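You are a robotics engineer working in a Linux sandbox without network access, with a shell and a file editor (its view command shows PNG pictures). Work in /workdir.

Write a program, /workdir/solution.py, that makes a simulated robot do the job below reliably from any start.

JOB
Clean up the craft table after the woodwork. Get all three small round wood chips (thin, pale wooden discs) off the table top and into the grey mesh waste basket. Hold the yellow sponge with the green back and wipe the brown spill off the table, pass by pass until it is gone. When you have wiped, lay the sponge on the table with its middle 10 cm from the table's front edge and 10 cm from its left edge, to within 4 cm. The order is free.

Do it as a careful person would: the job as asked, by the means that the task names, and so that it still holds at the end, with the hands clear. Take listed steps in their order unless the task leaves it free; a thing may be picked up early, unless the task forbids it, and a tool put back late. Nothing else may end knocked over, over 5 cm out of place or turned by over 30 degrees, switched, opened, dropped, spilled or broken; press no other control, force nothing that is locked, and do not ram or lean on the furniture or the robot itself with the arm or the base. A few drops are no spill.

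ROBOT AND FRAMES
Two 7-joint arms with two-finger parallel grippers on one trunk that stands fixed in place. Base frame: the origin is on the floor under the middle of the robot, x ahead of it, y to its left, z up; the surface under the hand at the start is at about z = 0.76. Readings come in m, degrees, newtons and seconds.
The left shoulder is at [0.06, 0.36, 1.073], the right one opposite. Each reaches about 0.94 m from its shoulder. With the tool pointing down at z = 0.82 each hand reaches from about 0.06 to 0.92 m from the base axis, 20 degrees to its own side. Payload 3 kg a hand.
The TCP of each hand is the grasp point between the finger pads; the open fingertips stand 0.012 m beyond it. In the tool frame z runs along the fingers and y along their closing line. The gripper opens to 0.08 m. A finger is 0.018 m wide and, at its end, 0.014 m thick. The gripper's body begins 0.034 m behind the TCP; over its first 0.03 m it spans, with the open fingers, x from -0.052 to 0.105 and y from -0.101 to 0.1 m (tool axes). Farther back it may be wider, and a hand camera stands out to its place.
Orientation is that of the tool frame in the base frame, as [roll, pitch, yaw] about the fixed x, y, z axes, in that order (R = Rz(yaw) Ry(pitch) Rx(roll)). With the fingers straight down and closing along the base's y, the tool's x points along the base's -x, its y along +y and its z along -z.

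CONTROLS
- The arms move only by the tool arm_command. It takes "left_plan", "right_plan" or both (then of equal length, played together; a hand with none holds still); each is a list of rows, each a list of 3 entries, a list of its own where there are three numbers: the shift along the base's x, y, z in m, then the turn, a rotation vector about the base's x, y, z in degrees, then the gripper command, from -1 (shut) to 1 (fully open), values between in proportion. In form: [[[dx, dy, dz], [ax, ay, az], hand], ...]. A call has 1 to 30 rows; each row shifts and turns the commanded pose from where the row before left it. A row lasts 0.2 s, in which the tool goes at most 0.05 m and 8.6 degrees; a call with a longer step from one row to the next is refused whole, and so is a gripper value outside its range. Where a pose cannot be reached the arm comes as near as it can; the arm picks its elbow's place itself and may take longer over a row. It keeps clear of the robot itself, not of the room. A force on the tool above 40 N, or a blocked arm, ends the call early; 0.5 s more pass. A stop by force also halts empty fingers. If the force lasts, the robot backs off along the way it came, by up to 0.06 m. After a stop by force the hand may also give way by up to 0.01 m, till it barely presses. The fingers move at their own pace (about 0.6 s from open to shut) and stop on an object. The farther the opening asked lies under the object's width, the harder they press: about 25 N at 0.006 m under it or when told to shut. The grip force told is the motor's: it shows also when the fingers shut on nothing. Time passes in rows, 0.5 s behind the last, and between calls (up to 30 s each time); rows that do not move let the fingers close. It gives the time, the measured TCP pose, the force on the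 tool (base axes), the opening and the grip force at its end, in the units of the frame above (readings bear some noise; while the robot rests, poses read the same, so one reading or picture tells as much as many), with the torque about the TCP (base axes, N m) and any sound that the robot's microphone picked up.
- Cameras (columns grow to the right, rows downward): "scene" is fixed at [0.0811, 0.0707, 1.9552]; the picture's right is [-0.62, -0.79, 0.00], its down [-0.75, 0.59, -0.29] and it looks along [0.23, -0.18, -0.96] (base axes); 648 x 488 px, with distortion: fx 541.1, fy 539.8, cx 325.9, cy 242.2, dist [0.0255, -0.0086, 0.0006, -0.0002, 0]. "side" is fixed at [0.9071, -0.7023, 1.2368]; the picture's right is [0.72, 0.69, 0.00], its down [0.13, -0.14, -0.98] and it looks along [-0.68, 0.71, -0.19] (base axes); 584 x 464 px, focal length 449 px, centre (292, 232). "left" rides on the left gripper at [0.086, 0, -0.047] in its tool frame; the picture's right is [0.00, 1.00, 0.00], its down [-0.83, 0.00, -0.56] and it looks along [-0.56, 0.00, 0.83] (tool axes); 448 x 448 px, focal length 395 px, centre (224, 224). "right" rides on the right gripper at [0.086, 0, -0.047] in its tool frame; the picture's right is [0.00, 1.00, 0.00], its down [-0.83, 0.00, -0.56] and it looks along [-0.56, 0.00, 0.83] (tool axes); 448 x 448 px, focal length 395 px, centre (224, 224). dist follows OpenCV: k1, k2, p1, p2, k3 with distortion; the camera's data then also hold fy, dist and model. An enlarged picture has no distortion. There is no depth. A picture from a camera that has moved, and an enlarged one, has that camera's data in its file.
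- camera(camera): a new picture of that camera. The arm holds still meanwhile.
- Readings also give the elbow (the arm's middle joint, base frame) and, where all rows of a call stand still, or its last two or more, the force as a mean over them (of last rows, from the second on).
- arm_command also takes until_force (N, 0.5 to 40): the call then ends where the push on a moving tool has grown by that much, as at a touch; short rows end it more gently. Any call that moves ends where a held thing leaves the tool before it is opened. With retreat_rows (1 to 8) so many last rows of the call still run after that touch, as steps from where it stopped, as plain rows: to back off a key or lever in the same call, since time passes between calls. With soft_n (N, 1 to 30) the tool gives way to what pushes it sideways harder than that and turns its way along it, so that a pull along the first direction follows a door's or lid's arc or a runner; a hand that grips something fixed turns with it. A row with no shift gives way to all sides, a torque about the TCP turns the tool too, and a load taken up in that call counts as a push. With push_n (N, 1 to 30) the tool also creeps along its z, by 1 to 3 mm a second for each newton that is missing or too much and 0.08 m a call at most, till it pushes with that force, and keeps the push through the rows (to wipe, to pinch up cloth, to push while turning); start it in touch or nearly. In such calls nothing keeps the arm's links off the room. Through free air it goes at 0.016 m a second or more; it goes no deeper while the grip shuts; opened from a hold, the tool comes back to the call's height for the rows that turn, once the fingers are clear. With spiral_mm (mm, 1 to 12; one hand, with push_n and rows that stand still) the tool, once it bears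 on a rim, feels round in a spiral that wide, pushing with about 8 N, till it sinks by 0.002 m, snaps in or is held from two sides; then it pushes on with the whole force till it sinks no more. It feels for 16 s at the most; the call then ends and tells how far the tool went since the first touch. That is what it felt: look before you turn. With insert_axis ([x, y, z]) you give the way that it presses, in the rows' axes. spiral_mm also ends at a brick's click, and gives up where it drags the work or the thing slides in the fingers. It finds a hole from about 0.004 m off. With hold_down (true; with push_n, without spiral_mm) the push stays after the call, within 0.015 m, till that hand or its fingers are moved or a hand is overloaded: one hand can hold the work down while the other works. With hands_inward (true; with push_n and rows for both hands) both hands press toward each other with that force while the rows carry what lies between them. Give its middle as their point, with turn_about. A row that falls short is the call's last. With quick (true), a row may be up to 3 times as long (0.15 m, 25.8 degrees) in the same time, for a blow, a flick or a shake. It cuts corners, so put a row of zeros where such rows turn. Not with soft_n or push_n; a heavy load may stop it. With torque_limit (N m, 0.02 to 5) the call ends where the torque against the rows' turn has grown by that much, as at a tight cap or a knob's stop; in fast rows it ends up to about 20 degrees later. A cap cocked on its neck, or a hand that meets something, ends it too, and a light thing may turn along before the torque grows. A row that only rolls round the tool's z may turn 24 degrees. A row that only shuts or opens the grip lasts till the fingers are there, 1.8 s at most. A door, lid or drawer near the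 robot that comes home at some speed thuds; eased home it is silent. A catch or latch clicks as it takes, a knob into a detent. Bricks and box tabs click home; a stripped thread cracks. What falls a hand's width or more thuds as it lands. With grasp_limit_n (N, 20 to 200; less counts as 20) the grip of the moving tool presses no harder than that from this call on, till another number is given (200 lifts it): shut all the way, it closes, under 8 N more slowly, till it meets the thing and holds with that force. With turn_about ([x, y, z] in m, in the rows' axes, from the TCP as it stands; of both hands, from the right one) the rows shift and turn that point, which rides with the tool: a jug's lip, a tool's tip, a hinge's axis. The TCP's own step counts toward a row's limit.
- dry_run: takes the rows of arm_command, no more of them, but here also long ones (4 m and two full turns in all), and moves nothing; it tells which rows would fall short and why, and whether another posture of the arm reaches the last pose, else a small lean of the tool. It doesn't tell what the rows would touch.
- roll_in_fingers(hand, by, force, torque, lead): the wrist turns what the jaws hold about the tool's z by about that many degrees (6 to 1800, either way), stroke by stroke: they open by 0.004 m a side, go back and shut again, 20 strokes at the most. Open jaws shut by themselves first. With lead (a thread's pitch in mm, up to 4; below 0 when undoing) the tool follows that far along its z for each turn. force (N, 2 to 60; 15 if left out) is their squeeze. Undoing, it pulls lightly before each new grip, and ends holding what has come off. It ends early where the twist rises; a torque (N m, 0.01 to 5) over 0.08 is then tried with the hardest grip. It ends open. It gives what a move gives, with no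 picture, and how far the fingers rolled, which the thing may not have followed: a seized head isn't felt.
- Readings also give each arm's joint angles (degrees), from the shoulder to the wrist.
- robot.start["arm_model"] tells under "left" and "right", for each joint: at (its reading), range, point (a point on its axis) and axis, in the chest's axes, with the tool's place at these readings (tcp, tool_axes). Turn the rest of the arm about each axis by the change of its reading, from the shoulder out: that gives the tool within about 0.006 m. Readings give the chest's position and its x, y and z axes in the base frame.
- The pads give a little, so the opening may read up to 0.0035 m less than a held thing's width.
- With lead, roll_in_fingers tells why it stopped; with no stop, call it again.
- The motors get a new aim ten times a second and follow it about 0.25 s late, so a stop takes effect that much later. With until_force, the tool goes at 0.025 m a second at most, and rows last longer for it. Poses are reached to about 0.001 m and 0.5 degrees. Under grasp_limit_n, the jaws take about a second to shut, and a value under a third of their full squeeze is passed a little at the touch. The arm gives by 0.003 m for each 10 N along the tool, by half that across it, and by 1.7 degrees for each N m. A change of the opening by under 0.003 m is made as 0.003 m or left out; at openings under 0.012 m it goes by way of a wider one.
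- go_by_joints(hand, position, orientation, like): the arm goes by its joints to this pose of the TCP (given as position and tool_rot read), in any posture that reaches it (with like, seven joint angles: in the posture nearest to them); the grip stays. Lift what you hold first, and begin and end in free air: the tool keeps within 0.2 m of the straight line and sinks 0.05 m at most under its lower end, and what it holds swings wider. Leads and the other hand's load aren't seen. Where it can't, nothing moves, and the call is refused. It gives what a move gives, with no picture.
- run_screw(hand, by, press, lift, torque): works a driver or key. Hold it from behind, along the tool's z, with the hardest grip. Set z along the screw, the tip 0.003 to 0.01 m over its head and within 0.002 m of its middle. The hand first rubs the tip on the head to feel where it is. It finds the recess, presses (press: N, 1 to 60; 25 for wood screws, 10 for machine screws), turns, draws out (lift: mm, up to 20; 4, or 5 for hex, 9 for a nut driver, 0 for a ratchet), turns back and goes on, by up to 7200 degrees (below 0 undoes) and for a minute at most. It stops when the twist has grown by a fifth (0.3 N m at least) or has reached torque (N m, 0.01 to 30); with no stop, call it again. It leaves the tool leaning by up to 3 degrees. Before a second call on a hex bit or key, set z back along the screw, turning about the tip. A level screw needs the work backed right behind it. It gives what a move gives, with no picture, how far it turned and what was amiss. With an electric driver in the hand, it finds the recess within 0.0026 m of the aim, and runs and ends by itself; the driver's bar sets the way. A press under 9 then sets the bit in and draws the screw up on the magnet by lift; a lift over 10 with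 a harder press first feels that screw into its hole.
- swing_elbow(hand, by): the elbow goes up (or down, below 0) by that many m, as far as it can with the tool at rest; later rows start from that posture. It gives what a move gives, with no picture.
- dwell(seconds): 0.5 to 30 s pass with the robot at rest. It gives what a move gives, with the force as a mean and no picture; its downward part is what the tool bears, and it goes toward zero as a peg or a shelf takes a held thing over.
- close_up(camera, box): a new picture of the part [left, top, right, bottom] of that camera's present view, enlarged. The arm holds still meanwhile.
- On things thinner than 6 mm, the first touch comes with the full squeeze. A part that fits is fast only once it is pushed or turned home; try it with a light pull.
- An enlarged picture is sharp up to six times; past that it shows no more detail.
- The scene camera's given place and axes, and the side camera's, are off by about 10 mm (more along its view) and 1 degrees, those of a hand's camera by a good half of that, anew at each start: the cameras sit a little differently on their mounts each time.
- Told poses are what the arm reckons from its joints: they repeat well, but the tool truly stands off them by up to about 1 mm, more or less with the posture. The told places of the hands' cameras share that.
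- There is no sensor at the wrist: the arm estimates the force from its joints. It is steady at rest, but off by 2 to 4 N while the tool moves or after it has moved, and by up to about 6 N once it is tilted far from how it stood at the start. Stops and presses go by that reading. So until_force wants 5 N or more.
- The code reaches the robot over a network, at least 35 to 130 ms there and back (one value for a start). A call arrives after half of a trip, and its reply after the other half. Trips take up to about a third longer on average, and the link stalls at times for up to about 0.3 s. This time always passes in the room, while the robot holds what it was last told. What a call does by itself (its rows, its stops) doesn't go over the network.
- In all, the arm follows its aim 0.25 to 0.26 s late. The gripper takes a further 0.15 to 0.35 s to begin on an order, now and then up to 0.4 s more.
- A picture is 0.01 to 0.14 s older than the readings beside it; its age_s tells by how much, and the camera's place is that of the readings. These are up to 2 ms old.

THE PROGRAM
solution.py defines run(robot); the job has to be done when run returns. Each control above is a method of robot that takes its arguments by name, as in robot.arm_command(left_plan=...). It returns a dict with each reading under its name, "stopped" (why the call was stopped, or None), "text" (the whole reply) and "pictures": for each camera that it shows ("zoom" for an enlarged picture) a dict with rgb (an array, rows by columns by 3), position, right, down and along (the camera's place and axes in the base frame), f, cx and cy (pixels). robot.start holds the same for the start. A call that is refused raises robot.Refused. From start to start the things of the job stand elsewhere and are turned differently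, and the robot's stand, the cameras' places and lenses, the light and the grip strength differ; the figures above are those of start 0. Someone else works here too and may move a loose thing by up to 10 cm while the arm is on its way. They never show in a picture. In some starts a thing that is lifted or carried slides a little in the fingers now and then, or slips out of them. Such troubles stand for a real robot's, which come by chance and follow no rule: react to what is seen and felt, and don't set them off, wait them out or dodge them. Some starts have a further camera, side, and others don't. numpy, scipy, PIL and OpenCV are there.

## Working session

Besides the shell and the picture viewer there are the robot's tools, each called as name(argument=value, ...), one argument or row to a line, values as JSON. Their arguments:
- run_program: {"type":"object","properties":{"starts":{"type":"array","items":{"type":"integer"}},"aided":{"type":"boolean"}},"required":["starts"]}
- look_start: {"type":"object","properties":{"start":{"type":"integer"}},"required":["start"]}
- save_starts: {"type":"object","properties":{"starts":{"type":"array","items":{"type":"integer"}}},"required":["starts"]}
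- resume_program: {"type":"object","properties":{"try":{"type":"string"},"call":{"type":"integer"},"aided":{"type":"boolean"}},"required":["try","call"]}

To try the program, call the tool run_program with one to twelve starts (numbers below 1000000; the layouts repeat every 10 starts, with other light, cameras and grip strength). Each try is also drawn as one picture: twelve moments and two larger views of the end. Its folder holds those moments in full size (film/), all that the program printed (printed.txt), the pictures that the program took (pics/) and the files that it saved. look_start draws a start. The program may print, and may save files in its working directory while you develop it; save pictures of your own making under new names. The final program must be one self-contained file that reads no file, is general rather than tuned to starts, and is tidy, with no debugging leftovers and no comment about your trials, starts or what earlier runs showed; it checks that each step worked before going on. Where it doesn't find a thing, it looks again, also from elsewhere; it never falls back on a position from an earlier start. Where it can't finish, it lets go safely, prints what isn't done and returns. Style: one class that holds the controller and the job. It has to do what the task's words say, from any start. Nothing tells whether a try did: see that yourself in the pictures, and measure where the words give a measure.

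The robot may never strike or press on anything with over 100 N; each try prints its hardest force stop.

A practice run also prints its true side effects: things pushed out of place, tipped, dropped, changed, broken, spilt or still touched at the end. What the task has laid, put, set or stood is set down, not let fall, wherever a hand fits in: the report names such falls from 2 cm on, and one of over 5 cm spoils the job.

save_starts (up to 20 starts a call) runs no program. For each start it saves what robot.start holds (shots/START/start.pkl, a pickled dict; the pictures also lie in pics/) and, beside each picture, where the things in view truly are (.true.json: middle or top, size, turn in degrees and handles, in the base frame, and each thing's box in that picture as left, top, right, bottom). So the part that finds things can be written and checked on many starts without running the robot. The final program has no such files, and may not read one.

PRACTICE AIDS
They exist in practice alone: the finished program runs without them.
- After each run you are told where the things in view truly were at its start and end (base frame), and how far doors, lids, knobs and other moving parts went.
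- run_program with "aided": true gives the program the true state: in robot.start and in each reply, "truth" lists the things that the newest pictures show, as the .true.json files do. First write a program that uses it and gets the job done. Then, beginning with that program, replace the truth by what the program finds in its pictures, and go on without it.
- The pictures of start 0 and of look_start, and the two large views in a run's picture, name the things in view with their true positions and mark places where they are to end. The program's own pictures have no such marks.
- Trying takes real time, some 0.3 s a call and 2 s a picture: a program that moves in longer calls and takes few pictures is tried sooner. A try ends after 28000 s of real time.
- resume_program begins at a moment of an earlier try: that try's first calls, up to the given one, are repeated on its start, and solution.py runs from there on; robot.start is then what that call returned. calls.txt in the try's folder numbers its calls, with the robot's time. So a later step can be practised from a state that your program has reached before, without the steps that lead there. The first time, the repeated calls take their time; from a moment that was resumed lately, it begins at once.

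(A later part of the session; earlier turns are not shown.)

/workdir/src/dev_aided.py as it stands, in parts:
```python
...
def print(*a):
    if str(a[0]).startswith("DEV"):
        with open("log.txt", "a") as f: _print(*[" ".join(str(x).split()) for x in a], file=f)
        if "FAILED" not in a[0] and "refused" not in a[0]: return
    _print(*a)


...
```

View /workdir/m.png

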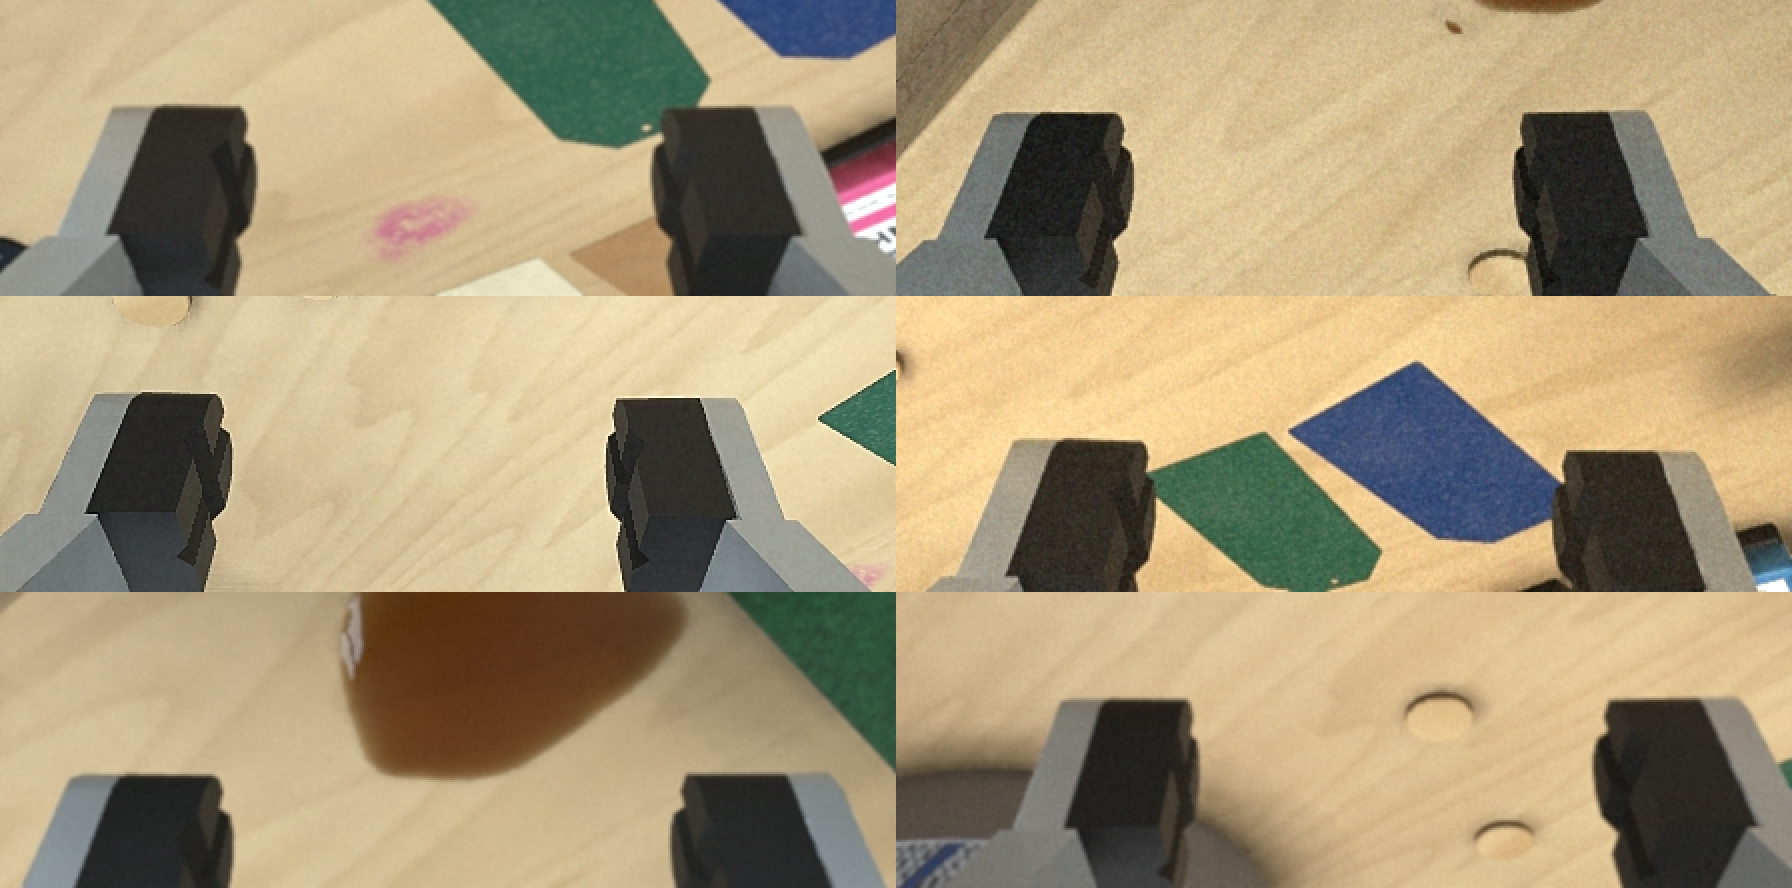

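```bash
cd /workdir; ls; cat src/0_head.py; cat src/1_kin.py
```

```text
base_exp.py
kin.py
m.png
mont.py
moved.py
pics
runs
sheet.py
sheet2.py
sheet_a.png
sheet_b.png
sheet_c.png
sheet_l.png
shots
solution.py
src
start0
t1.py
t2.py
t3.py
t4.py
topng.py
"""Clean the craft table: chips into the basket, spill wiped, sponge laid at the corner."""
import itertools

import cv2
import numpy as np
from scipy import ndimage
from scipy.spatial.transform import Rotation

# The things of the job (m).
CHIP_COUNT, CHIP_RADIUS, CHIP_HEIGHT = 3, 0.0125, 0.004
SPONGE_LENGTH, SPONGE_WIDTH, SPONGE_HEIGHT = 0.09, 0.06, 0.032
BASKET_HEIGHT, RIM_RADIUS, FOOT_RADIUS = 0.29, 0.13, 0.108
SPONGE_INSET = 0.10

# The robot (m).
SIDE = {"left": 1, "right": -1}
OTHER = {"left": "right", "right": "left"}
FULL_OPENING, TIP_REACH, FINGER_HALF_WIDTH = 0.08, 0.012, 0.009
CAMERA_PLACE = np.array([0.086, 0.0, -0.047])
CAMERA_SLANT = 34.2
UP = np.array([0.0, 0.0, 1.0])

# Balls that enclose the hand (tool x, y, z, radius) and the forearm (aside, behind the wrist, radius).
HAND_BALLS = np.array(
    [(0, 0, z, 0.052) for z in (-0.25, -0.207, -0.16, -0.12)]
    + [(0, y, z, 0.034) for y in (-0.075, -0.037, 0, 0.037, 0.075) for z in (-0.056, -0.085)]
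    + [(0, -0.06, -0.125, 0.033), (0, 0.06, -0.125, 0.033), (-0.024, 0, -0.058, 0.03), (0.05, 0, -0.07, 0.03),
       (0.086, 0, -0.052, 0.027), (0, 0.03, -0.005, 0.02), (0, -0.03, -0.005, 0.02)])
FOREARM_BALLS = np.array(
    [(0, 0, 0.055), (0.045, 0, 0.055), (0.085, 0, 0.052), (0.09, 0.05, 0.048), (0.085, 0.1, 0.048),
     (0.07, 0.15, 0.052), (0.04, 0.2, 0.062), (0, 0.26, 0.066), (0, 0.33, 0.08)])

# How the job is done (m, N).
TRAVEL_HEIGHT = 0.38
CHIP_OPENING, SPONGE_OPENING = 0.05, 0.042
SPONGE_GRIP_HEIGHT = 0.027
WIPE_FORCE, LANE_STEP = 7.0, 0.03


def attitude(heading, lean):
    """Tool axes with the camera facing `heading` and the fingers `lean` degrees ahead of straight down."""
    angles = np.stack(np.broadcast_arrays(heading, -np.asarray(lean)), -1)
    return Rotation.from_euler("ZY", angles, degrees=True).as_matrix() @ np.diag([-1.0, 1.0, -1.0])


def bearing(vector):
    return np.degrees(np.arctan2(vector[..., 1], vector[..., 0]))


def direction(degrees):
    return np.stack([np.cos(np.radians(degrees)), np.sin(np.radians(degrees))], -1)


def wrapped(degrees):
    return (degrees + 180) % 360 - 180


def at_height(xy, z):
    xy = np.asarray(xy, float)[..., :2]
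    return np.concatenate([xy, np.broadcast_to(z, xy.shape[:-1])[..., None]], -1)


def distance(a, b):
    return np.linalg.norm(np.asarray(a)[..., :2] - np.asarray(b)[..., :2], axis=-1)


def choices(*options):
    """Every combination of the options, as one array for each of them."""
    return np.array(list(itertools.product(*options)), float).T


class CraftTableCleaner:
    """Drives the robot, finds the things in its pictures and does the job."""

    def __init__(self, robot):
        self.robot = robot
        self.state = dict(robot.start)
        self.model = robot.start["arm_model"]
        self.chest = np.array(robot.start["chest position"])
        self.opening = dict.fromkeys(SIDE, FULL_OPENING)
        self.camera_shift = {}
        self.table_z = 0.76
        self.corner = None
        self.table_axes = np.eye(2)
        self.basket = None
        self.views = []
        self.binned = 0

    # ---------------------------------------------------------------- arm model

    def forward(self, hand, joints):
        """TCP, tool axes, joint points and joint axes for each row of joint angles."""
        arm = self.model[hand]
        turn = np.tile(np.eye(3), (len(joints), 1, 1))
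        shift = np.tile(self.chest, (len(joints), 1))
        points, axes = [], []
        for j, (point, axis) in enumerate(zip(np.array(arm["point"]), np.array(arm["axis"]))):
            points.append(turn @ point + shift)
            axes.append(turn @ axis)
            turn = turn @ Rotation.from_rotvec(np.outer(joints[:, j] - arm["at"][j], axis), degrees=True).as_matrix()
            shift = points[-1] - turn @ point
        tcp = turn @ np.array(arm["tcp"]) + shift
        return tcp, turn @ np.array(arm["tool_axes"]).T, np.stack(points, 1), np.stack(axes, 1)

    def inverse(self, hand, joints, position, axes, rounds):
        """The least change of the joints that reaches each pose, and what is left of the way."""
        for _ in range(rounds):
            tcp, tool, points, hinges = self.forward(hand, joints)
            error = np.hstack([position - tcp, Rotation.from_matrix(axes @ tool.transpose(0, 2, 1)).as_rotvec()])
            jacobian = np.concatenate([np.cross(hinges, tcp[:, None] - points), hinges], 2)
            square = jacobian.transpose(0, 2, 1) @ jacobian + 1e-5 * np.eye(6)
            step = np.degrees(jacobian @ np.linalg.solve(square, error[..., None]))[..., 0]
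            joints = joints + step / np.maximum(1, np.abs(step).max(1, keepdims=True) / 20)
        return joints, np.linalg.norm(error, axis=1)

    def shoulder(self, hand):
        return self.chest + self.model[hand]["point"][0]

    def posture(self, hand, position, axes, swivel=0):
        """Elbow-up joint angles for each pose, the arm twisted by about `swivel`, and their margin."""
        side = SIDE[hand]
        azimuth = bearing(position - 0.2 * axes[:, :, 2] - self.shoulder(hand))
        joints = np.tile([0.0, 5, 0, 125, 0, 50, 0], (len(position), 1))
        joints[:, 0] = -side * azimuth - swivel
        joints[:, 2] = swivel
        joints[:, 6] = wrapped(side * (bearing(axes[:, :, 1]) - 90 - azimuth) + 45) - 45
        joints, miss = self.inverse(hand, joints, position, axes, 16)
        return joints, np.where(miss < 2e-3, self.margin(hand, joints), -1.0)

    def margin(self, hand, joints):
        """Room between the arm and the basket (m); below zero also near the end of a joint."""
        low, high = np.array(self.model[hand]["range"]).T
        low[3] += 35
        slack = np.minimum(joints - low, high - joints).min(1) - 4
        room = np.where(slack < 0, -1.0, 0.1)
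        if self.basket is None:
            return room
        tcp, tool, points, hinges = self.forward(hand, joints)
        wrist, aside = points[:, 5], -SIDE[hand] * hinges[:, 5]
        back = hinges[:, 4] * np.sign(np.sum(hinges[:, 4] * (points[:, 3] - wrist), 1, keepdims=True))
        centres = np.concatenate([tcp[:, None] + HAND_BALLS[:, :3] @ tool.transpose(0, 2, 1),
                                  wrist[:, None] + FOREARM_BALLS[:, :2] @ np.stack([aside, back], 1)], 1)
        rise = (centres[..., 2] - self.table_z) / BASKET_HEIGHT
        beside = distance(centres, self.basket) - np.interp(rise, [0, 1], [FOOT_RADIUS, RIM_RADIUS])
        above = (rise - 1) * BASKET_HEIGHT
        gap = np.where((beside > 0) & (above > 0), np.hypot(beside, above), np.maximum(beside, above))
        return np.minimum(room, (gap - np.r_[HAND_BALLS[:, 3], FOREARM_BALLS[:, 2]]).min(1))

    def trace(self, hand, joints, route):
        """Follow straight lines through (position, axes) pairs as the arm would: last joints, least margin."""
        start, start_axes = self.forward(hand, joints)[:2]
        least = np.full(len(joints), 0.1)
        for end, end_axes in route:
            turn = Rotation.from_matrix(end_axes @ start_axes.transpose(0, 2, 1)).as_rotvec()
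            count = int(max(np.abs(end - start).max() / 0.03, np.abs(turn).max() / 0.15)) + 1
            for part in np.arange(1, count + 1) / count:
                axes = Rotation.from_rotvec(part * turn).as_matrix() @ start_axes
                joints, miss = self.inverse(hand, joints, start + part * (end - start), axes, 3)
                least = np.minimum(least, np.where(miss < 3e-3, self.margin(hand, joints), -1.0))
            start, start_axes = self.forward(hand, joints)[:2]
        return joints, least

    # ---------------------------------------------------------------- controller

    def call(self, control, **arguments):
        reply = getattr(self.robot, control)(**arguments)
        self.state.update(reply)
        return reply

    def position(self, hand):
        return np.array(self.state[hand + "_position"])

    def axes(self, hand):
        return Rotation.from_euler("xyz", self.state[hand + "_tool_rot"], degrees=True).as_matrix()

    def joints(self, hand, copies=1):
        return np.tile(np.array(self.state[hand + "_joint angles"], float), (copies, 1))

    def rows(self, hand, shift, turn=(0, 0, 0), count=1, **options):
        """Spread a shift and a turn over `count` rows; returns why the arm stopped early, if it did."""
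        row = [(np.array(shift) / count).tolist(), (np.array(turn) / count).tolist(),
               2 * self.opening[hand] / FULL_OPENING - 1]
        for done in range(0, count, 30):
            stopped = self.call("arm_command", **{hand + "_plan": [row] * min(30, count - done)}, **options)["stopped"]
            if stopped:
                return stopped
        return None

    def move(self, hand, position, axes=None, step=0.04):
        """Straight to a pose. Returns False if a held thing is lost on the way."""
        axes = self.axes(hand) if axes is None else axes
        loaded = self.holding(hand)
        for _ in range(8):
            shift = position - self.position(hand)
            turn = Rotation.from_matrix(axes @ self.axes(hand).T).as_rotvec(degrees=True)
            count = int(max(np.linalg.norm(shift) / step, np.linalg.norm(turn) / 7.5)) + 1
            stopped = self.rows(hand, shift, turn, count)
            if loaded and not self.holding(hand):
                return False
            if not stopped:
                break
            if "held thing" not in stopped:
                raise RuntimeError(stopped)
        if np.linalg.norm(position - self.position(hand)) > 0.015:
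            raise RuntimeError("the %s hand fell short of its aim" % hand)
        return True

    def set_opening(self, hand, opening):
        self.opening[hand] = opening
        self.rows(hand, (0, 0, 0))

    def holding(self, hand):
        width = self.state[hand + "_grip_width"]
        return self.opening[hand] < CHIP_OPENING and width > 0.003 and self.state[hand + "_gripper_force"] > 1.5

    def feel_down(self, hand, lowest, step):
        """Lower the tool until it touches, to `lowest` at most; True if it touched."""
        drop = self.position(hand)[2] - lowest
        return drop > 0 and bool(self.rows(hand, -drop * UP, count=int(drop / step) + 1, until_force=5))

    def rise(self, hand):
        """Up to travel height on the roomiest of a few straight ways."""
        here, axes = self.position(hand), self.axes(hand)
        height = self.table_z + TRAVEL_HEIGHT
        if here[2] > height - 0.03:
            return
        if here[2] < self.table_z + 0.07:
            self.move(hand, here - 0.06 * axes[:, 2])
            here = self.position(hand)
        aside, way = choices((0, 0.05, 0.1, 0.15), range(0, 360, 45))
        ends = at_height(here[:2] + aside[:, None] * direction(way), height)
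        margin = self.trace(hand, self.joints(hand, len(ends)), [(ends, axes)])[1]
        self.move(hand, ends[np.argmax(np.minimum(margin, 0.05) - 0.05 * aside)])

    def travel(self, hand, position, axes, joints):
        """Take an empty hand above everything on the table to a pose, in the posture `joints`."""
        self.rise(hand)
        angles = Rotation.from_matrix(axes).as_euler("xyz", degrees=True)
        try:
            self.call("go_by_joints", hand=hand, position=position.tolist(), orientation=angles.tolist(),
                      like=joints.tolist())
        except self.robot.Refused as refusal:
            print("DEV refused", refusal)
        if np.linalg.norm(position - self.position(hand)) > 0.01:
            self.move(hand, position, axes)
```

```bash
cd /workdir; cat src/3_job.py; cat src/dev_aided.py; cat topng.py mont.py
```

```text
    # ---------------------------------------------------------------- where to look from

    def on_table(self, from_front, from_left):
        """Base x, y of the point that far from the table's front and left edges."""
        return self.corner + self.table_axes @ [from_front, -from_left]

    def overhead(self, hand, point):
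        """The place at travel height nearest to above `point` that is in easy reach."""
        shoulder = self.shoulder(hand)[:2]
        span = np.clip(distance(point, shoulder), 0.38, 0.62)
        return at_height(shoulder + span * direction(bearing(point - shoulder)), self.table_z + TRAVEL_HEIGHT)

    def look_at(self, hand, point, height=0.5, slant=15, heading=None):
        """Bring the hand's camera `height` above the table, aimed at `point`, and take a picture."""
        if heading is None:
            heading = bearing(point - self.shoulder(hand)[:2])
        slants, turns, heights = choices(range(0, 56, 5), (0, -20, 20, -45, 45, -90, 90), (height, 0.46))
        axes = attitude(heading + turns, slants - CAMERA_SLANT)
        back = (heights * np.tan(np.radians(slants - 4)))[:, None] * direction(heading + turns)
        positions = at_height(point - back, self.table_z + heights) - axes @ CAMERA_PLACE
        joints, margin = self.posture(hand, positions, axes)
        cost = np.abs(slants - slant) + np.abs(turns) / 3 + 50 * np.abs(heights - height)
        crowded = SIDE[hand] * (positions[:, 1] - self.position(OTHER[hand])[1]) < 0.3
        cost[(margin < 0.03) | crowded | (positions[:, 2] < self.table_z + TRAVEL_HEIGHT - 0.02)] = np.inf
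        best = np.argmin(cost)
        if np.isfinite(cost[best]):
            self.travel(hand, positions[best], axes[best], joints[best])
        return self.view(hand)

    def park(self, hand):
        """Put the idle hand high up on its own side, its camera on the basket."""
        side = SIDE[hand]
        target = np.array([0.45, -0.3]) if self.basket is None else self.basket
        position = np.array([0.36, side * max(0.66, side * target[1] + 0.3), self.table_z + 0.6])
        slant = np.degrees(np.arctan2(distance(target, position) + 0.08, 0.65 - 0.6 * BASKET_HEIGHT))
        axes = attitude(bearing(target - position[:2]), slant - 3 - CAMERA_SLANT)
        if np.linalg.norm(position - self.position(hand)) > 0.02 or np.abs(axes - self.axes(hand)).max() > 0.1:
            self.travel(hand, position, axes, self.posture(hand, position[None], axes[None])[0][0])

    # ---------------------------------------------------------------- chips

    def pinch_pose(self, chip, heading, lean):
        """The pose in which the fingertips stand on the table on both sides of a chip."""
        axes = attitude(heading, lean)
        contact = np.stack(np.broadcast_arrays(np.clip(lean / 4000, -0.005, 0.005), 0, TIP_REACH), -1)
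        height = TIP_REACH * np.cos(np.radians(lean)) + FINGER_HALF_WIDTH * np.abs(np.sin(np.radians(lean)))
        return at_height(chip - np.einsum("...ij,...j", axes, contact)[..., :2], self.table_z + height), axes

    def lift_spot(self, chip):
        """Where a chip is raised: well inside the table's edges and clear of the basket."""
        local = self.table_axes.T @ (chip - self.corner)
        spot = self.on_table(np.clip(local[0], 0.12, 0.26), max(-local[1], 0.12))
        away = spot - self.basket
        return self.basket + away * max(1, 0.31 / np.linalg.norm(away))

    def plan_pinch(self, hand, chip):
        """The most upright way to take a chip that keeps the arm off the basket, or None."""
        azimuth = bearing(chip - self.shoulder(hand)[:2])
        turn, lean, swivel = choices(range(-105, 106, 15), (0, 4, 8, 12, 16, -5, -10, -15, -20, -25), (-30, 0, 30))
        grasp, axes = self.pinch_pose(chip, azimuth + turn, lean)
        joints, margin = self.posture(hand, grasp, axes, swivel)
        cost = np.abs(lean) + np.abs(turn) / 20 + np.abs(swivel) / 10 + 30 * self.crowding(grasp, axes)
        keep = np.argsort(cost + 500 * np.maximum(0.05 - margin, 0))[:150]
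        grasp, axes, joints, margin, cost = grasp[keep], axes[keep], joints[keep], margin[keep], cost[keep]
        spot = self.lift_spot(chip)
        hover = grasp - 0.12 * axes[:, :, 2]
        top = self.overhead(hand, spot)
        entry, margin_in = self.trace(hand, joints, [(hover, axes), (at_height(spot, self.table_z + 0.16), axes), (top, axes)])
        margin_out = self.trace(hand, joints, [(at_height(spot, self.table_z + 0.07), axes), (top, axes)])[1]
        margin = np.minimum.reduce([margin, margin_in, margin_out])
        best = np.argmin(cost + 500 * np.maximum(0.05 - margin, 0))
        if margin[best] < -0.01:
            return None
        return {"heading": azimuth + turn[keep[best]], "lean": lean[keep[best]], "top": top,
                "joints": entry[best], "margin": margin[best]}

    def plan_drop(self, hand, joints=None):
        """A pose just above the basket's mouth that the hand reaches (from `joints`, if given), or None."""
        spot = self.basket + 0.025 * direction(120.0 * self.binned)
        azimuth = bearing(spot - self.shoulder(hand)[:2])
        lean, short, turn = choices(range(0, 61, 10), (0, 0.02, 0.04), (0, -30, 30))
        axes = attitude(azimuth + turn, lean)
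        height = self.table_z + BASKET_HEIGHT + 0.045 + 0.0009 * lean
        positions = at_height(spot - short[:, None] * direction(azimuth), height)
        if joints is None:
            margin = self.posture(hand, positions, axes)[1]
        else:
            margin = self.trace(hand, np.repeat(joints, len(lean), 0), [(positions, axes)])[1]
        cost = np.where(margin > 0.012, lean + 600 * short + np.abs(turn) / 10, np.inf)
        best = np.argmin(cost)
        return (positions[best], axes[best]) if np.isfinite(cost[best]) else None

    def take_chip(self, hand, chip, plan):
        """Go down on a chip, looking again at each stage, and pinch it. Returns True if it is held."""
        basket = self.basket
        self.opening[hand] = CHIP_OPENING
        axes = attitude(plan["heading"], plan["lean"])
        self.travel(hand, plan["top"], axes, plan["joints"])
        print("DEV plan", hand, chip.round(3), {k: np.round(v, 3) for k, v in plan.items()}, self.joints(hand))
        self.move(hand, at_height(self.lift_spot(chip), self.table_z + 0.16))
        for above, allowed in ((0.12, 0.03), (0.04, 0.006)):
            self.move(hand, self.pinch_pose(chip, plan["heading"], plan["lean"])[0] - above * axes[:, 2], axes)
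            if above > 0.1 and distance(self.find_basket(hand), basket) > 0.015:
                return False
            seen = self.spot_chip(hand, chip)
            if seen is None or distance(seen, chip) > allowed:
                return False
            chip = seen
        grasp = self.pinch_pose(chip, plan["heading"], plan["lean"])[0]
        self.move(hand, grasp + 0.006 * UP, axes, step=0.012)
        for _ in range(3):
            touched = self.feel_down(hand, grasp[2] - 0.004, 0.0006)
            if not touched or self.position(hand)[2] < grasp[2] + 0.002:
                break
        else:
            return False
        print("DEV touch", touched, (self.position(hand) - grasp).round(4), self.margin(hand, self.joints(hand)).round(3))
        self.set_opening(hand, 0)
        print("DEV grip", self.state[hand + "_grip_width"], self.state[hand + "_wrist_force"])
        return self.holding(hand) and self.move(hand, self.position(hand) + 0.012 * UP, step=0.006)

    def bin_chip(self, hand):
        """Carry the held chip over the basket and let it go there. Returns True if it fell in."""
        spot = self.lift_spot(self.position(hand)[:2])
        for aim in (at_height(spot, self.table_z + 0.07), self.overhead(hand, spot)):
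            if not self.move(hand, aim, step=0.03):
                return False
        for _ in range(3):
            basket = self.basket
            drop = self.plan_drop(hand, self.joints(hand))
            if drop is None:
                raise RuntimeError("the basket is out of reach")
            if not self.move(hand, *drop, step=0.03):
                return False
            if distance(self.find_basket(hand), basket) < 0.02:
                break
        else:
            raise RuntimeError("the basket is not seen at one place")
        self.rows(hand, (0, 0, 0))
        if not self.holding(hand):
            return False
        self.set_opening(hand, CHIP_OPENING)
        print("DEV drop", self.position(hand), self.state[hand + "_tool_rot"], "thud" in self.state["text"])
        self.move(hand, at_height(self.position(hand), self.table_z + TRAVEL_HEIGHT))
        return True

    # ---------------------------------------------------------------- sponge and spill

    def lanes(self, spill):
        """Start and end of overlapping passes, parallel to the front edge, that cover the spill."""
        local = (spill - self.corner) @ self.table_axes
        near, right = local.min(0)
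        far, left = local.max(0)
        inset = min(0.015, (far - near) / 2)
        near, far = np.maximum([near + inset, far - inset], 0.04)
        count = int(np.ceil((far - near) / LANE_STEP)) + 1
        return [(self.on_table(x, -right + SPONGE_WIDTH / 2 + 0.025), self.on_table(x, max(-left - 0.03, 0.035)))
                for x in np.linspace(far, near, count)]

    def plan_work(self, spots):
        """The heading and the least lean with which the left hand works at all these spots."""
        lean, turn = choices(range(0, -31, -6), (0, -15, 15))
        heading = bearing(self.table_axes[:, 0]) + turn
        margin = np.full(len(lean), 0.1)
        for spot, above in itertools.product(spots, (0, 0.03)):
            position = np.tile(at_height(spot, self.table_z + SPONGE_GRIP_HEIGHT + above), (len(lean), 1))
            joints, room = self.posture("left", position, attitude(heading, lean))
            margin = np.minimum(margin, np.where(joints[:, 3] < 169, room, -1))
        best = np.argmin(np.abs(lean) + np.abs(turn) + 1000 * np.maximum(0.02 - margin, 0))
        return heading[best], lean[best]

    def plan_grip(self, sponge, lean, work_heading):
        """The better of the two ways to grip the sponge across its width with this lean."""
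        middle, angle = sponge
        heading, swivel = choices((angle, angle + 180), (0, -25, 25))
        axes = attitude(heading, lean)
        grasp = np.tile(at_height(middle, self.table_z + SPONGE_GRIP_HEIGHT), (len(heading), 1))
        joints, margin = self.posture("left", grasp, axes, swivel)
        top = self.overhead("left", middle)
        entry, margin_in = self.trace("left", joints, [(grasp + 0.12 * UP, axes), (top, axes)])
        margin = np.minimum(margin, margin_in)
        crowding = self.crowding(grasp, axes, sponge)
        cost = np.abs(wrapped(heading - work_heading)) / 5 + np.abs(swivel) + 300 * crowding
        best = np.argmin(cost + 3000 * np.maximum(0.02 - margin, 0))
        return {"heading": heading[best], "top": top, "joints": entry[best], "margin": margin[best],
                "crowding": crowding[best]}

    def take_sponge(self, sponge, lean, plan):
        """Go down on the sponge, looking again on the way, and lift it. Returns True if it is held."""
        self.opening["left"] = FULL_OPENING
        middle, heading = sponge[0], plan["heading"]
        self.travel("left", plan["top"], attitude(heading, lean), plan["joints"])
        print("DEV sponge plan", middle.round(3), lean, {k: np.round(v, 3) for k, v in plan.items()})
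        for above, allowed in ((0.12, 0.03), (0.06, 0.008)):
            axes = attitude(heading, lean)
            grasp = at_height(middle, self.table_z + SPONGE_GRIP_HEIGHT)
            self.move("left", grasp + above * UP, axes)
            seen = self.spot_sponge(middle)
            if seen is None or distance(seen[0], middle) > allowed:
                return False
            middle, heading = seen[0], heading + wrapped(2 * (seen[1] - heading)) / 2
        grasp = at_height(middle, self.table_z + SPONGE_GRIP_HEIGHT)
        self.move("left", grasp + 0.03 * UP, attitude(heading, lean))
        if self.feel_down("left", grasp[2], 0.004) and self.position("left")[2] > grasp[2] + 0.004:
            return False
        self.set_opening("left", SPONGE_OPENING)
        print("DEV sponge grip", self.state["left_grip_width"], self.state["left_gripper_force"])
        return self.holding("left") and self.move("left", grasp + 0.04 * UP, step=0.015)

    def set_down(self, spot, axes):
        """Carry the sponge low to a spot and lower it onto the table. Returns False if it is lost."""
        rest = at_height(spot, self.table_z + SPONGE_GRIP_HEIGHT)
        if not (self.move("left", at_height(self.position("left"), rest[2] + 0.025), step=0.02)
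                and self.move("left", rest + 0.025 * UP, axes, step=0.03)):
            return False
        touched = self.feel_down("left", rest[2] - 0.008, 0.003)
        print("DEV set down", touched, (self.position("left") - rest).round(4), self.state["left_wrist_force"], self.joints("left"))
        return self.holding("left")

    def wipe(self, lanes, axes):
        """Wipe each lane there and back under a steady push. Returns False if the sponge is lost."""
        for start, end in lanes:
            if not self.set_down(start, axes):
                return False
            for aim in (end, start):
                shift = at_height(aim - self.position("left")[:2], 0)
                stopped = self.rows("left", shift, count=int(np.linalg.norm(shift) / 0.014) + 1,
                                    push_n=WIPE_FORCE, insert_axis=[0, 0, -1])
                print("DEV stroke", stopped, self.position("left"), self.state["left_wrist_force"], self.state["left_gripper_force"], self.state["left_tool_rot"])
                if not self.holding("left"):
                    return False
        return True

    def release_sponge(self):
        self.set_opening("left", FULL_OPENING)
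        self.move("left", self.position("left") + 0.06 * UP, step=0.02)

    def view(self, camera):
        r = self.call("camera", camera=camera)
        import pickle
        self.n = getattr(self, "n", 0) + 1
        tag = getattr(self, "tag", "")
        pickle.dump({"pic": r["pictures"][camera], "truth": r["truth"], "state": {k: v for k, v in self.state.items() if k not in ("pictures", "truth", "text")}}, open("v%02d_%s_%s.pkl" % (self.n, tag, camera), "wb"))
        return r["pictures"][camera]

    def things(self, name):
        return [t for t in self.state["truth"] if t["name"] == name]

    def crowding(self, grasp, axes, sponge=None):
        return np.zeros(len(grasp))

    def find_basket(self, hand):
        self.tag = "basket"
        self.view(OTHER[hand])
        self.basket = np.array(self.things("waste paper basket")[0]["centre"][:2])
        return self.basket

    def chips(self):
        return [np.array(t["centre"][:2]) for t in self.things("wooden disc") if distance(t["centre"], self.basket) > .11 and t["centre"][2] > .7]

    def spot_chip(self, hand, chip):
        self.tag = "chip"
        self.view(hand)
        return min(self.chips(), key=lambda c: distance(c, chip))

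    def spot_sponge(self, middle, look=True):
        self.tag = "sponge"
        if look: self.view("left")
        s = self.things("sponge")[0]
        c = np.array(s["corners"])
        e = max(c[1] - c[0], c[2] - c[1], key=lambda v: np.linalg.norm(v[:2]))
        return np.array(s["centre"][:2]), bearing(e)

    def work(self):
        b = np.array(self.things("waste paper basket")[0]["centre"][:2])
        table = {(354,-272):(.25,.4),(425,-276):(.3,.45),(369,-284):(.25,.4),(400,-250):(.25,.4),(366,-305):(.25,.35),(323,-466):(.2,.35),(717,-275):(.6,.45),(324,-226):(.2,.45),(493,-333):(.35,.4),(312,-443):(.2,.4)}
        self.corner = np.array(table[min(table, key=lambda k: distance(np.array(k) / 1000, b))])
        self.park("right")
        self.tag = "first"; self.view("right"); self.view("scene")
        self.look_at("left", np.array([0.48, 0.22]), 0.62, 8, 0)
        self.basket = b
        self.park("right")
        self.tag = "survey"
        self.look_at("left", self.on_table(0.15, 0.2), 0.5, 15, 0)
        self.look_at("left", self.on_table(0.17, 0.48), 0.5, 20)
        for attempt in range(8):
            chips = self.chips()
            if not chips: break
            chip = max(chips, key=lambda c: c[1])
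            plan = self.plan_pinch("left", chip)
            if self.take_chip("left", chip, plan) and self.bin_chip("left"):
                self.binned += 1
                self.tag = "dropped"; self.view("left")
            else:
                print("DEV FAILED", self.state["t"], self.state["stopped"], chip, self.position("left"))
                self.set_opening("left", CHIP_OPENING); self.rise("left"); self.tag = "after"; self.view("left")
                print("DEV chips", [t["centre"] for t in self.things("wooden disc")])
        self.tag = "spill"
        pic = self.look_at("left", self.on_table(0.12, 0.22), 0.46, 10, 0)
        rgb = pic["rgb"].astype(float)
        m = (rgb[..., 2] < .4 * rgb[..., 0]) & (rgb[..., 1] < .68 * rgb[..., 0]) & (rgb[..., 0] > 40)
        v, u = np.nonzero(ndimage.binary_opening(m, iterations=1))
        ray = pic["along"] + np.outer((u - 224) / pic["f"], pic["right"]) + np.outer((v - 224) / pic["f"], pic["down"])
        pts = (pic["position"] + ray * ((.76 - pic["position"][2]) / ray[:, 2:]))[:, :2]
        pts = pts[pts[:, 0] < self.corner[0] + .28]
        pts = pts[distance(pts, np.median(pts, 0)) < .09]
        lanes = self.lanes(pts); print("DEV lanes", np.round(lanes, 3).tolist())
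        goal = self.on_table(.1, .1)
        heading, lean = self.plan_work([p for l in lanes for p in l] + [goal])
        for attempt in range(4):
            sponge = self.spot_sponge(None, False)
            if self.take_sponge(sponge, lean, self.plan_grip(sponge, lean, heading)) and self.wipe(lanes[:3], attitude(heading, lean)):
                self.tag = "mid"; self.view("left")
                if self.wipe(lanes[3:], attitude(heading, lean)) and self.set_down(goal, attitude(heading, lean)):
                    self.release_sponge(); break
            print("DEV FAILED sponge", self.state["t"], self.state["stopped"], self.position("left"))
            self.set_opening("left", FULL_OPENING); self.rise("left"); self.view("left")
        self.tag = "end"
        self.look_at("left", self.on_table(0.12, 0.22), 0.46, 10, 0)
        self.look_at("left", self.basket, 0.55, 10)


_print = print
def print(*a):
    if str(a[0]).startswith("DEV"):
        with open("log.txt", "a") as f: _print(*[" ".join(str(x).split()) for x in a], file=f)
        if "FAILED" not in a[0] and "refused" not in a[0]: return
    _print(*a)


def run(robot):
    CraftTableCleaner(robot).work()
import sys,pickle,cv2,numpy as np,os
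out,cols,size=sys.argv[1],int(sys.argv[2]),int(sys.argv[3]); ims=[]
for f in sys.argv[4:]:
    im=pickle.load(open(f,'rb'))['pic']['rgb'][:,:,::-1]; k=size/max(im.shape[:2]); im=cv2.resize(im,None,fx=k,fy=k,interpolation=cv2.INTER_AREA)
    c=np.zeros((size,size,3),np.uint8); c[:im.shape[0],:im.shape[1]]=im[:size,:size]
    cv2.putText(c,f.split('_start')[-1][:-4],(4,14),0,.45,(0,255,255),1); ims.append(c)
while len(ims)%cols: ims.append(np.zeros_like(ims[0]))
cv2.imwrite(out,np.vstack([np.hstack(ims[i:i+cols]) for i in range(0,len(ims),cols)]))
import sys,cv2,numpy as np,os
out,cols,size=sys.argv[1],int(sys.argv[2]),int(sys.argv[3])
ims=[]
for f in sys.argv[4:]:
    im=cv2.imread(f); k=size/max(im.shape[:2]); im=cv2.resize(im,None,fx=k,fy=k,interpolation=cv2.INTER_AREA)
    c=np.zeros((size,size,3),np.uint8); c[:im.shape[0],:im.shape[1]]=im[:size,:size]
    cv2.putText(c,os.path.basename(f)[:-4],(4,14),0,.45,(0,255,255),1); ims.append(c)
while len(ims)%cols: ims.append(np.zeros_like(ims[0]))
cv2.imwrite(out,np.vstack([np.hstack(ims[i:i+cols]) for i in range(0,len(ims),cols)]))
```

```bash
cd /workdir; ls runs; ls runs/005_start0; python topng.py m.png 5 300 $(ls runs/005_start3/v*.pkl | head -30); python -c "
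import pickle
d=pickle.load(open('runs/005_start0/v03_first_left.pkl','rb'))
print({k:v for k,v in d['pic'].items() if k!='rgb'}); print(d['state'].keys())
for t in d['truth']: print(t)
d=pickle.load(open('runs/005_start0/v02_first_scene.pkl','rb'))
print({k:v for k,v in d['pic'].items() if k!='rgb'})
"; nproc
```

```text
002_start0
003_start0
004_start4
004_start6
004_start7
005_start0
005_start1
005_start13
005_start15
005_start17
005_start18
005_start19
005_start2
005_start3
005_start5
005_start8
005_start9
calls.txt
film
film.png
log.txt
pics
printed.txt
solution.py
v01_first_right.pkl
v02_first_scene.pkl
v03_first_left.pkl
v04_survey_left.pkl
v05_survey_left.pkl
v06_basket_right.pkl
v07_chip_left.pkl
v08_chip_left.pkl
v09_basket_right.pkl
v10_dropped_left.pkl
v11_basket_right.pkl
v12_chip_left.pkl
v13_chip_left.pkl
v14_basket_right.pkl
v15_dropped_left.pkl
v16_basket_right.pkl
v17_chip_left.pkl
v18_chip_left.pkl
v19_after_left.pkl
v20_spill_left.pkl
v21_sponge_left.pkl
v22_sponge_left.pkl
v23_mid_left.pkl
v24_end_left.pkl
v25_end_left.pkl
{'position': array([0.4156, 0.2205, 1.3813]), 'right': array([-8.0e-04,  1.0e+00, -2.4e-03]), 'down': array([0.9853, 0.0013, 0.1712]), 'along': array([ 0.1712, -0.0022, -0.9853]), 'f': 394.7, 'cx': 224.0, 'cy': 224.0, 'age_s': 0.024}
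dict_keys(['stopped', 't', 'left_position', 'left_tool_rot', 'left_wrist_force', 'left_moment', 'left_grip_width', 'left_gripper_force', 'left_joint angles', 'left_elbow', 'right_position', 'right_tool_rot', 'right_wrist_force', 'right_moment', 'right_grip_width', 'right_gripper_force', 'right_joint angles', 'right_elbow', 'chest position', 'chest axes', 'arm_model', 'taken'])
{'name': 'wooden disc', 'centre': [0.392, -0.042, 0.762], 'size': [0.025, 0.025, 0.004], 'yaw': 157.0, 'tilt': 0, 'foot_top_z': [0.76, 0.764]}
{'name': 'waste paper basket', 'centre': [0.354, -0.272, 0.905], 'size': [0.26, 0.26, 0.29], 'yaw': 179.0, 'tilt': 0, 'foot_top_z': [0.76, 1.05]}
{'name': 'wooden disc', 'centre': [0.503, -0.086, 0.762], 'size': [0.025, 0.025, 0.004], 'yaw': -33.0, 'tilt': 0, 'foot_top_z': [0.76, 0.764]}
{'name': 'wooden disc', 'centre': [0.485, 0.004, 0.762], 'size': [0.025, 0.025, 0.004], 'yaw': -165.0, 'tilt': 0, 'foot_top_z': [0.76, 0.764]}
{'name': 'sponge', 'centre': [0.451, 0.306, 0.776], 'corners': [[0.481, 0.261, 0.763], [0.481, 0.351, 0.789], [0.421, 0.351, 0.763], [0.421, 0.261, 0.763]], 'top_z': 0.792}
{'name': 'table front strip', 'top': [0.385, -0.5, 0.76], 'size': [1.6, 0.24], 'yaw': -90.0}
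{'position': array([0.0811, 0.0707, 1.9552]), 'right': array([-0.6181, -0.7861,  0.    ]), 'down': array([-0.7519,  0.5913, -0.2914]), 'along': array([ 0.2291, -0.1802, -0.9566]), 'f': 541.1, 'cx': 325.9, 'cy': 242.2, 'fy': 539.8, 'dist': array([ 0.0255, -0.0086,  0.0006, -0.0002,  0.    ]), 'model': 'radial', 'age_s': 0.091}
2
```

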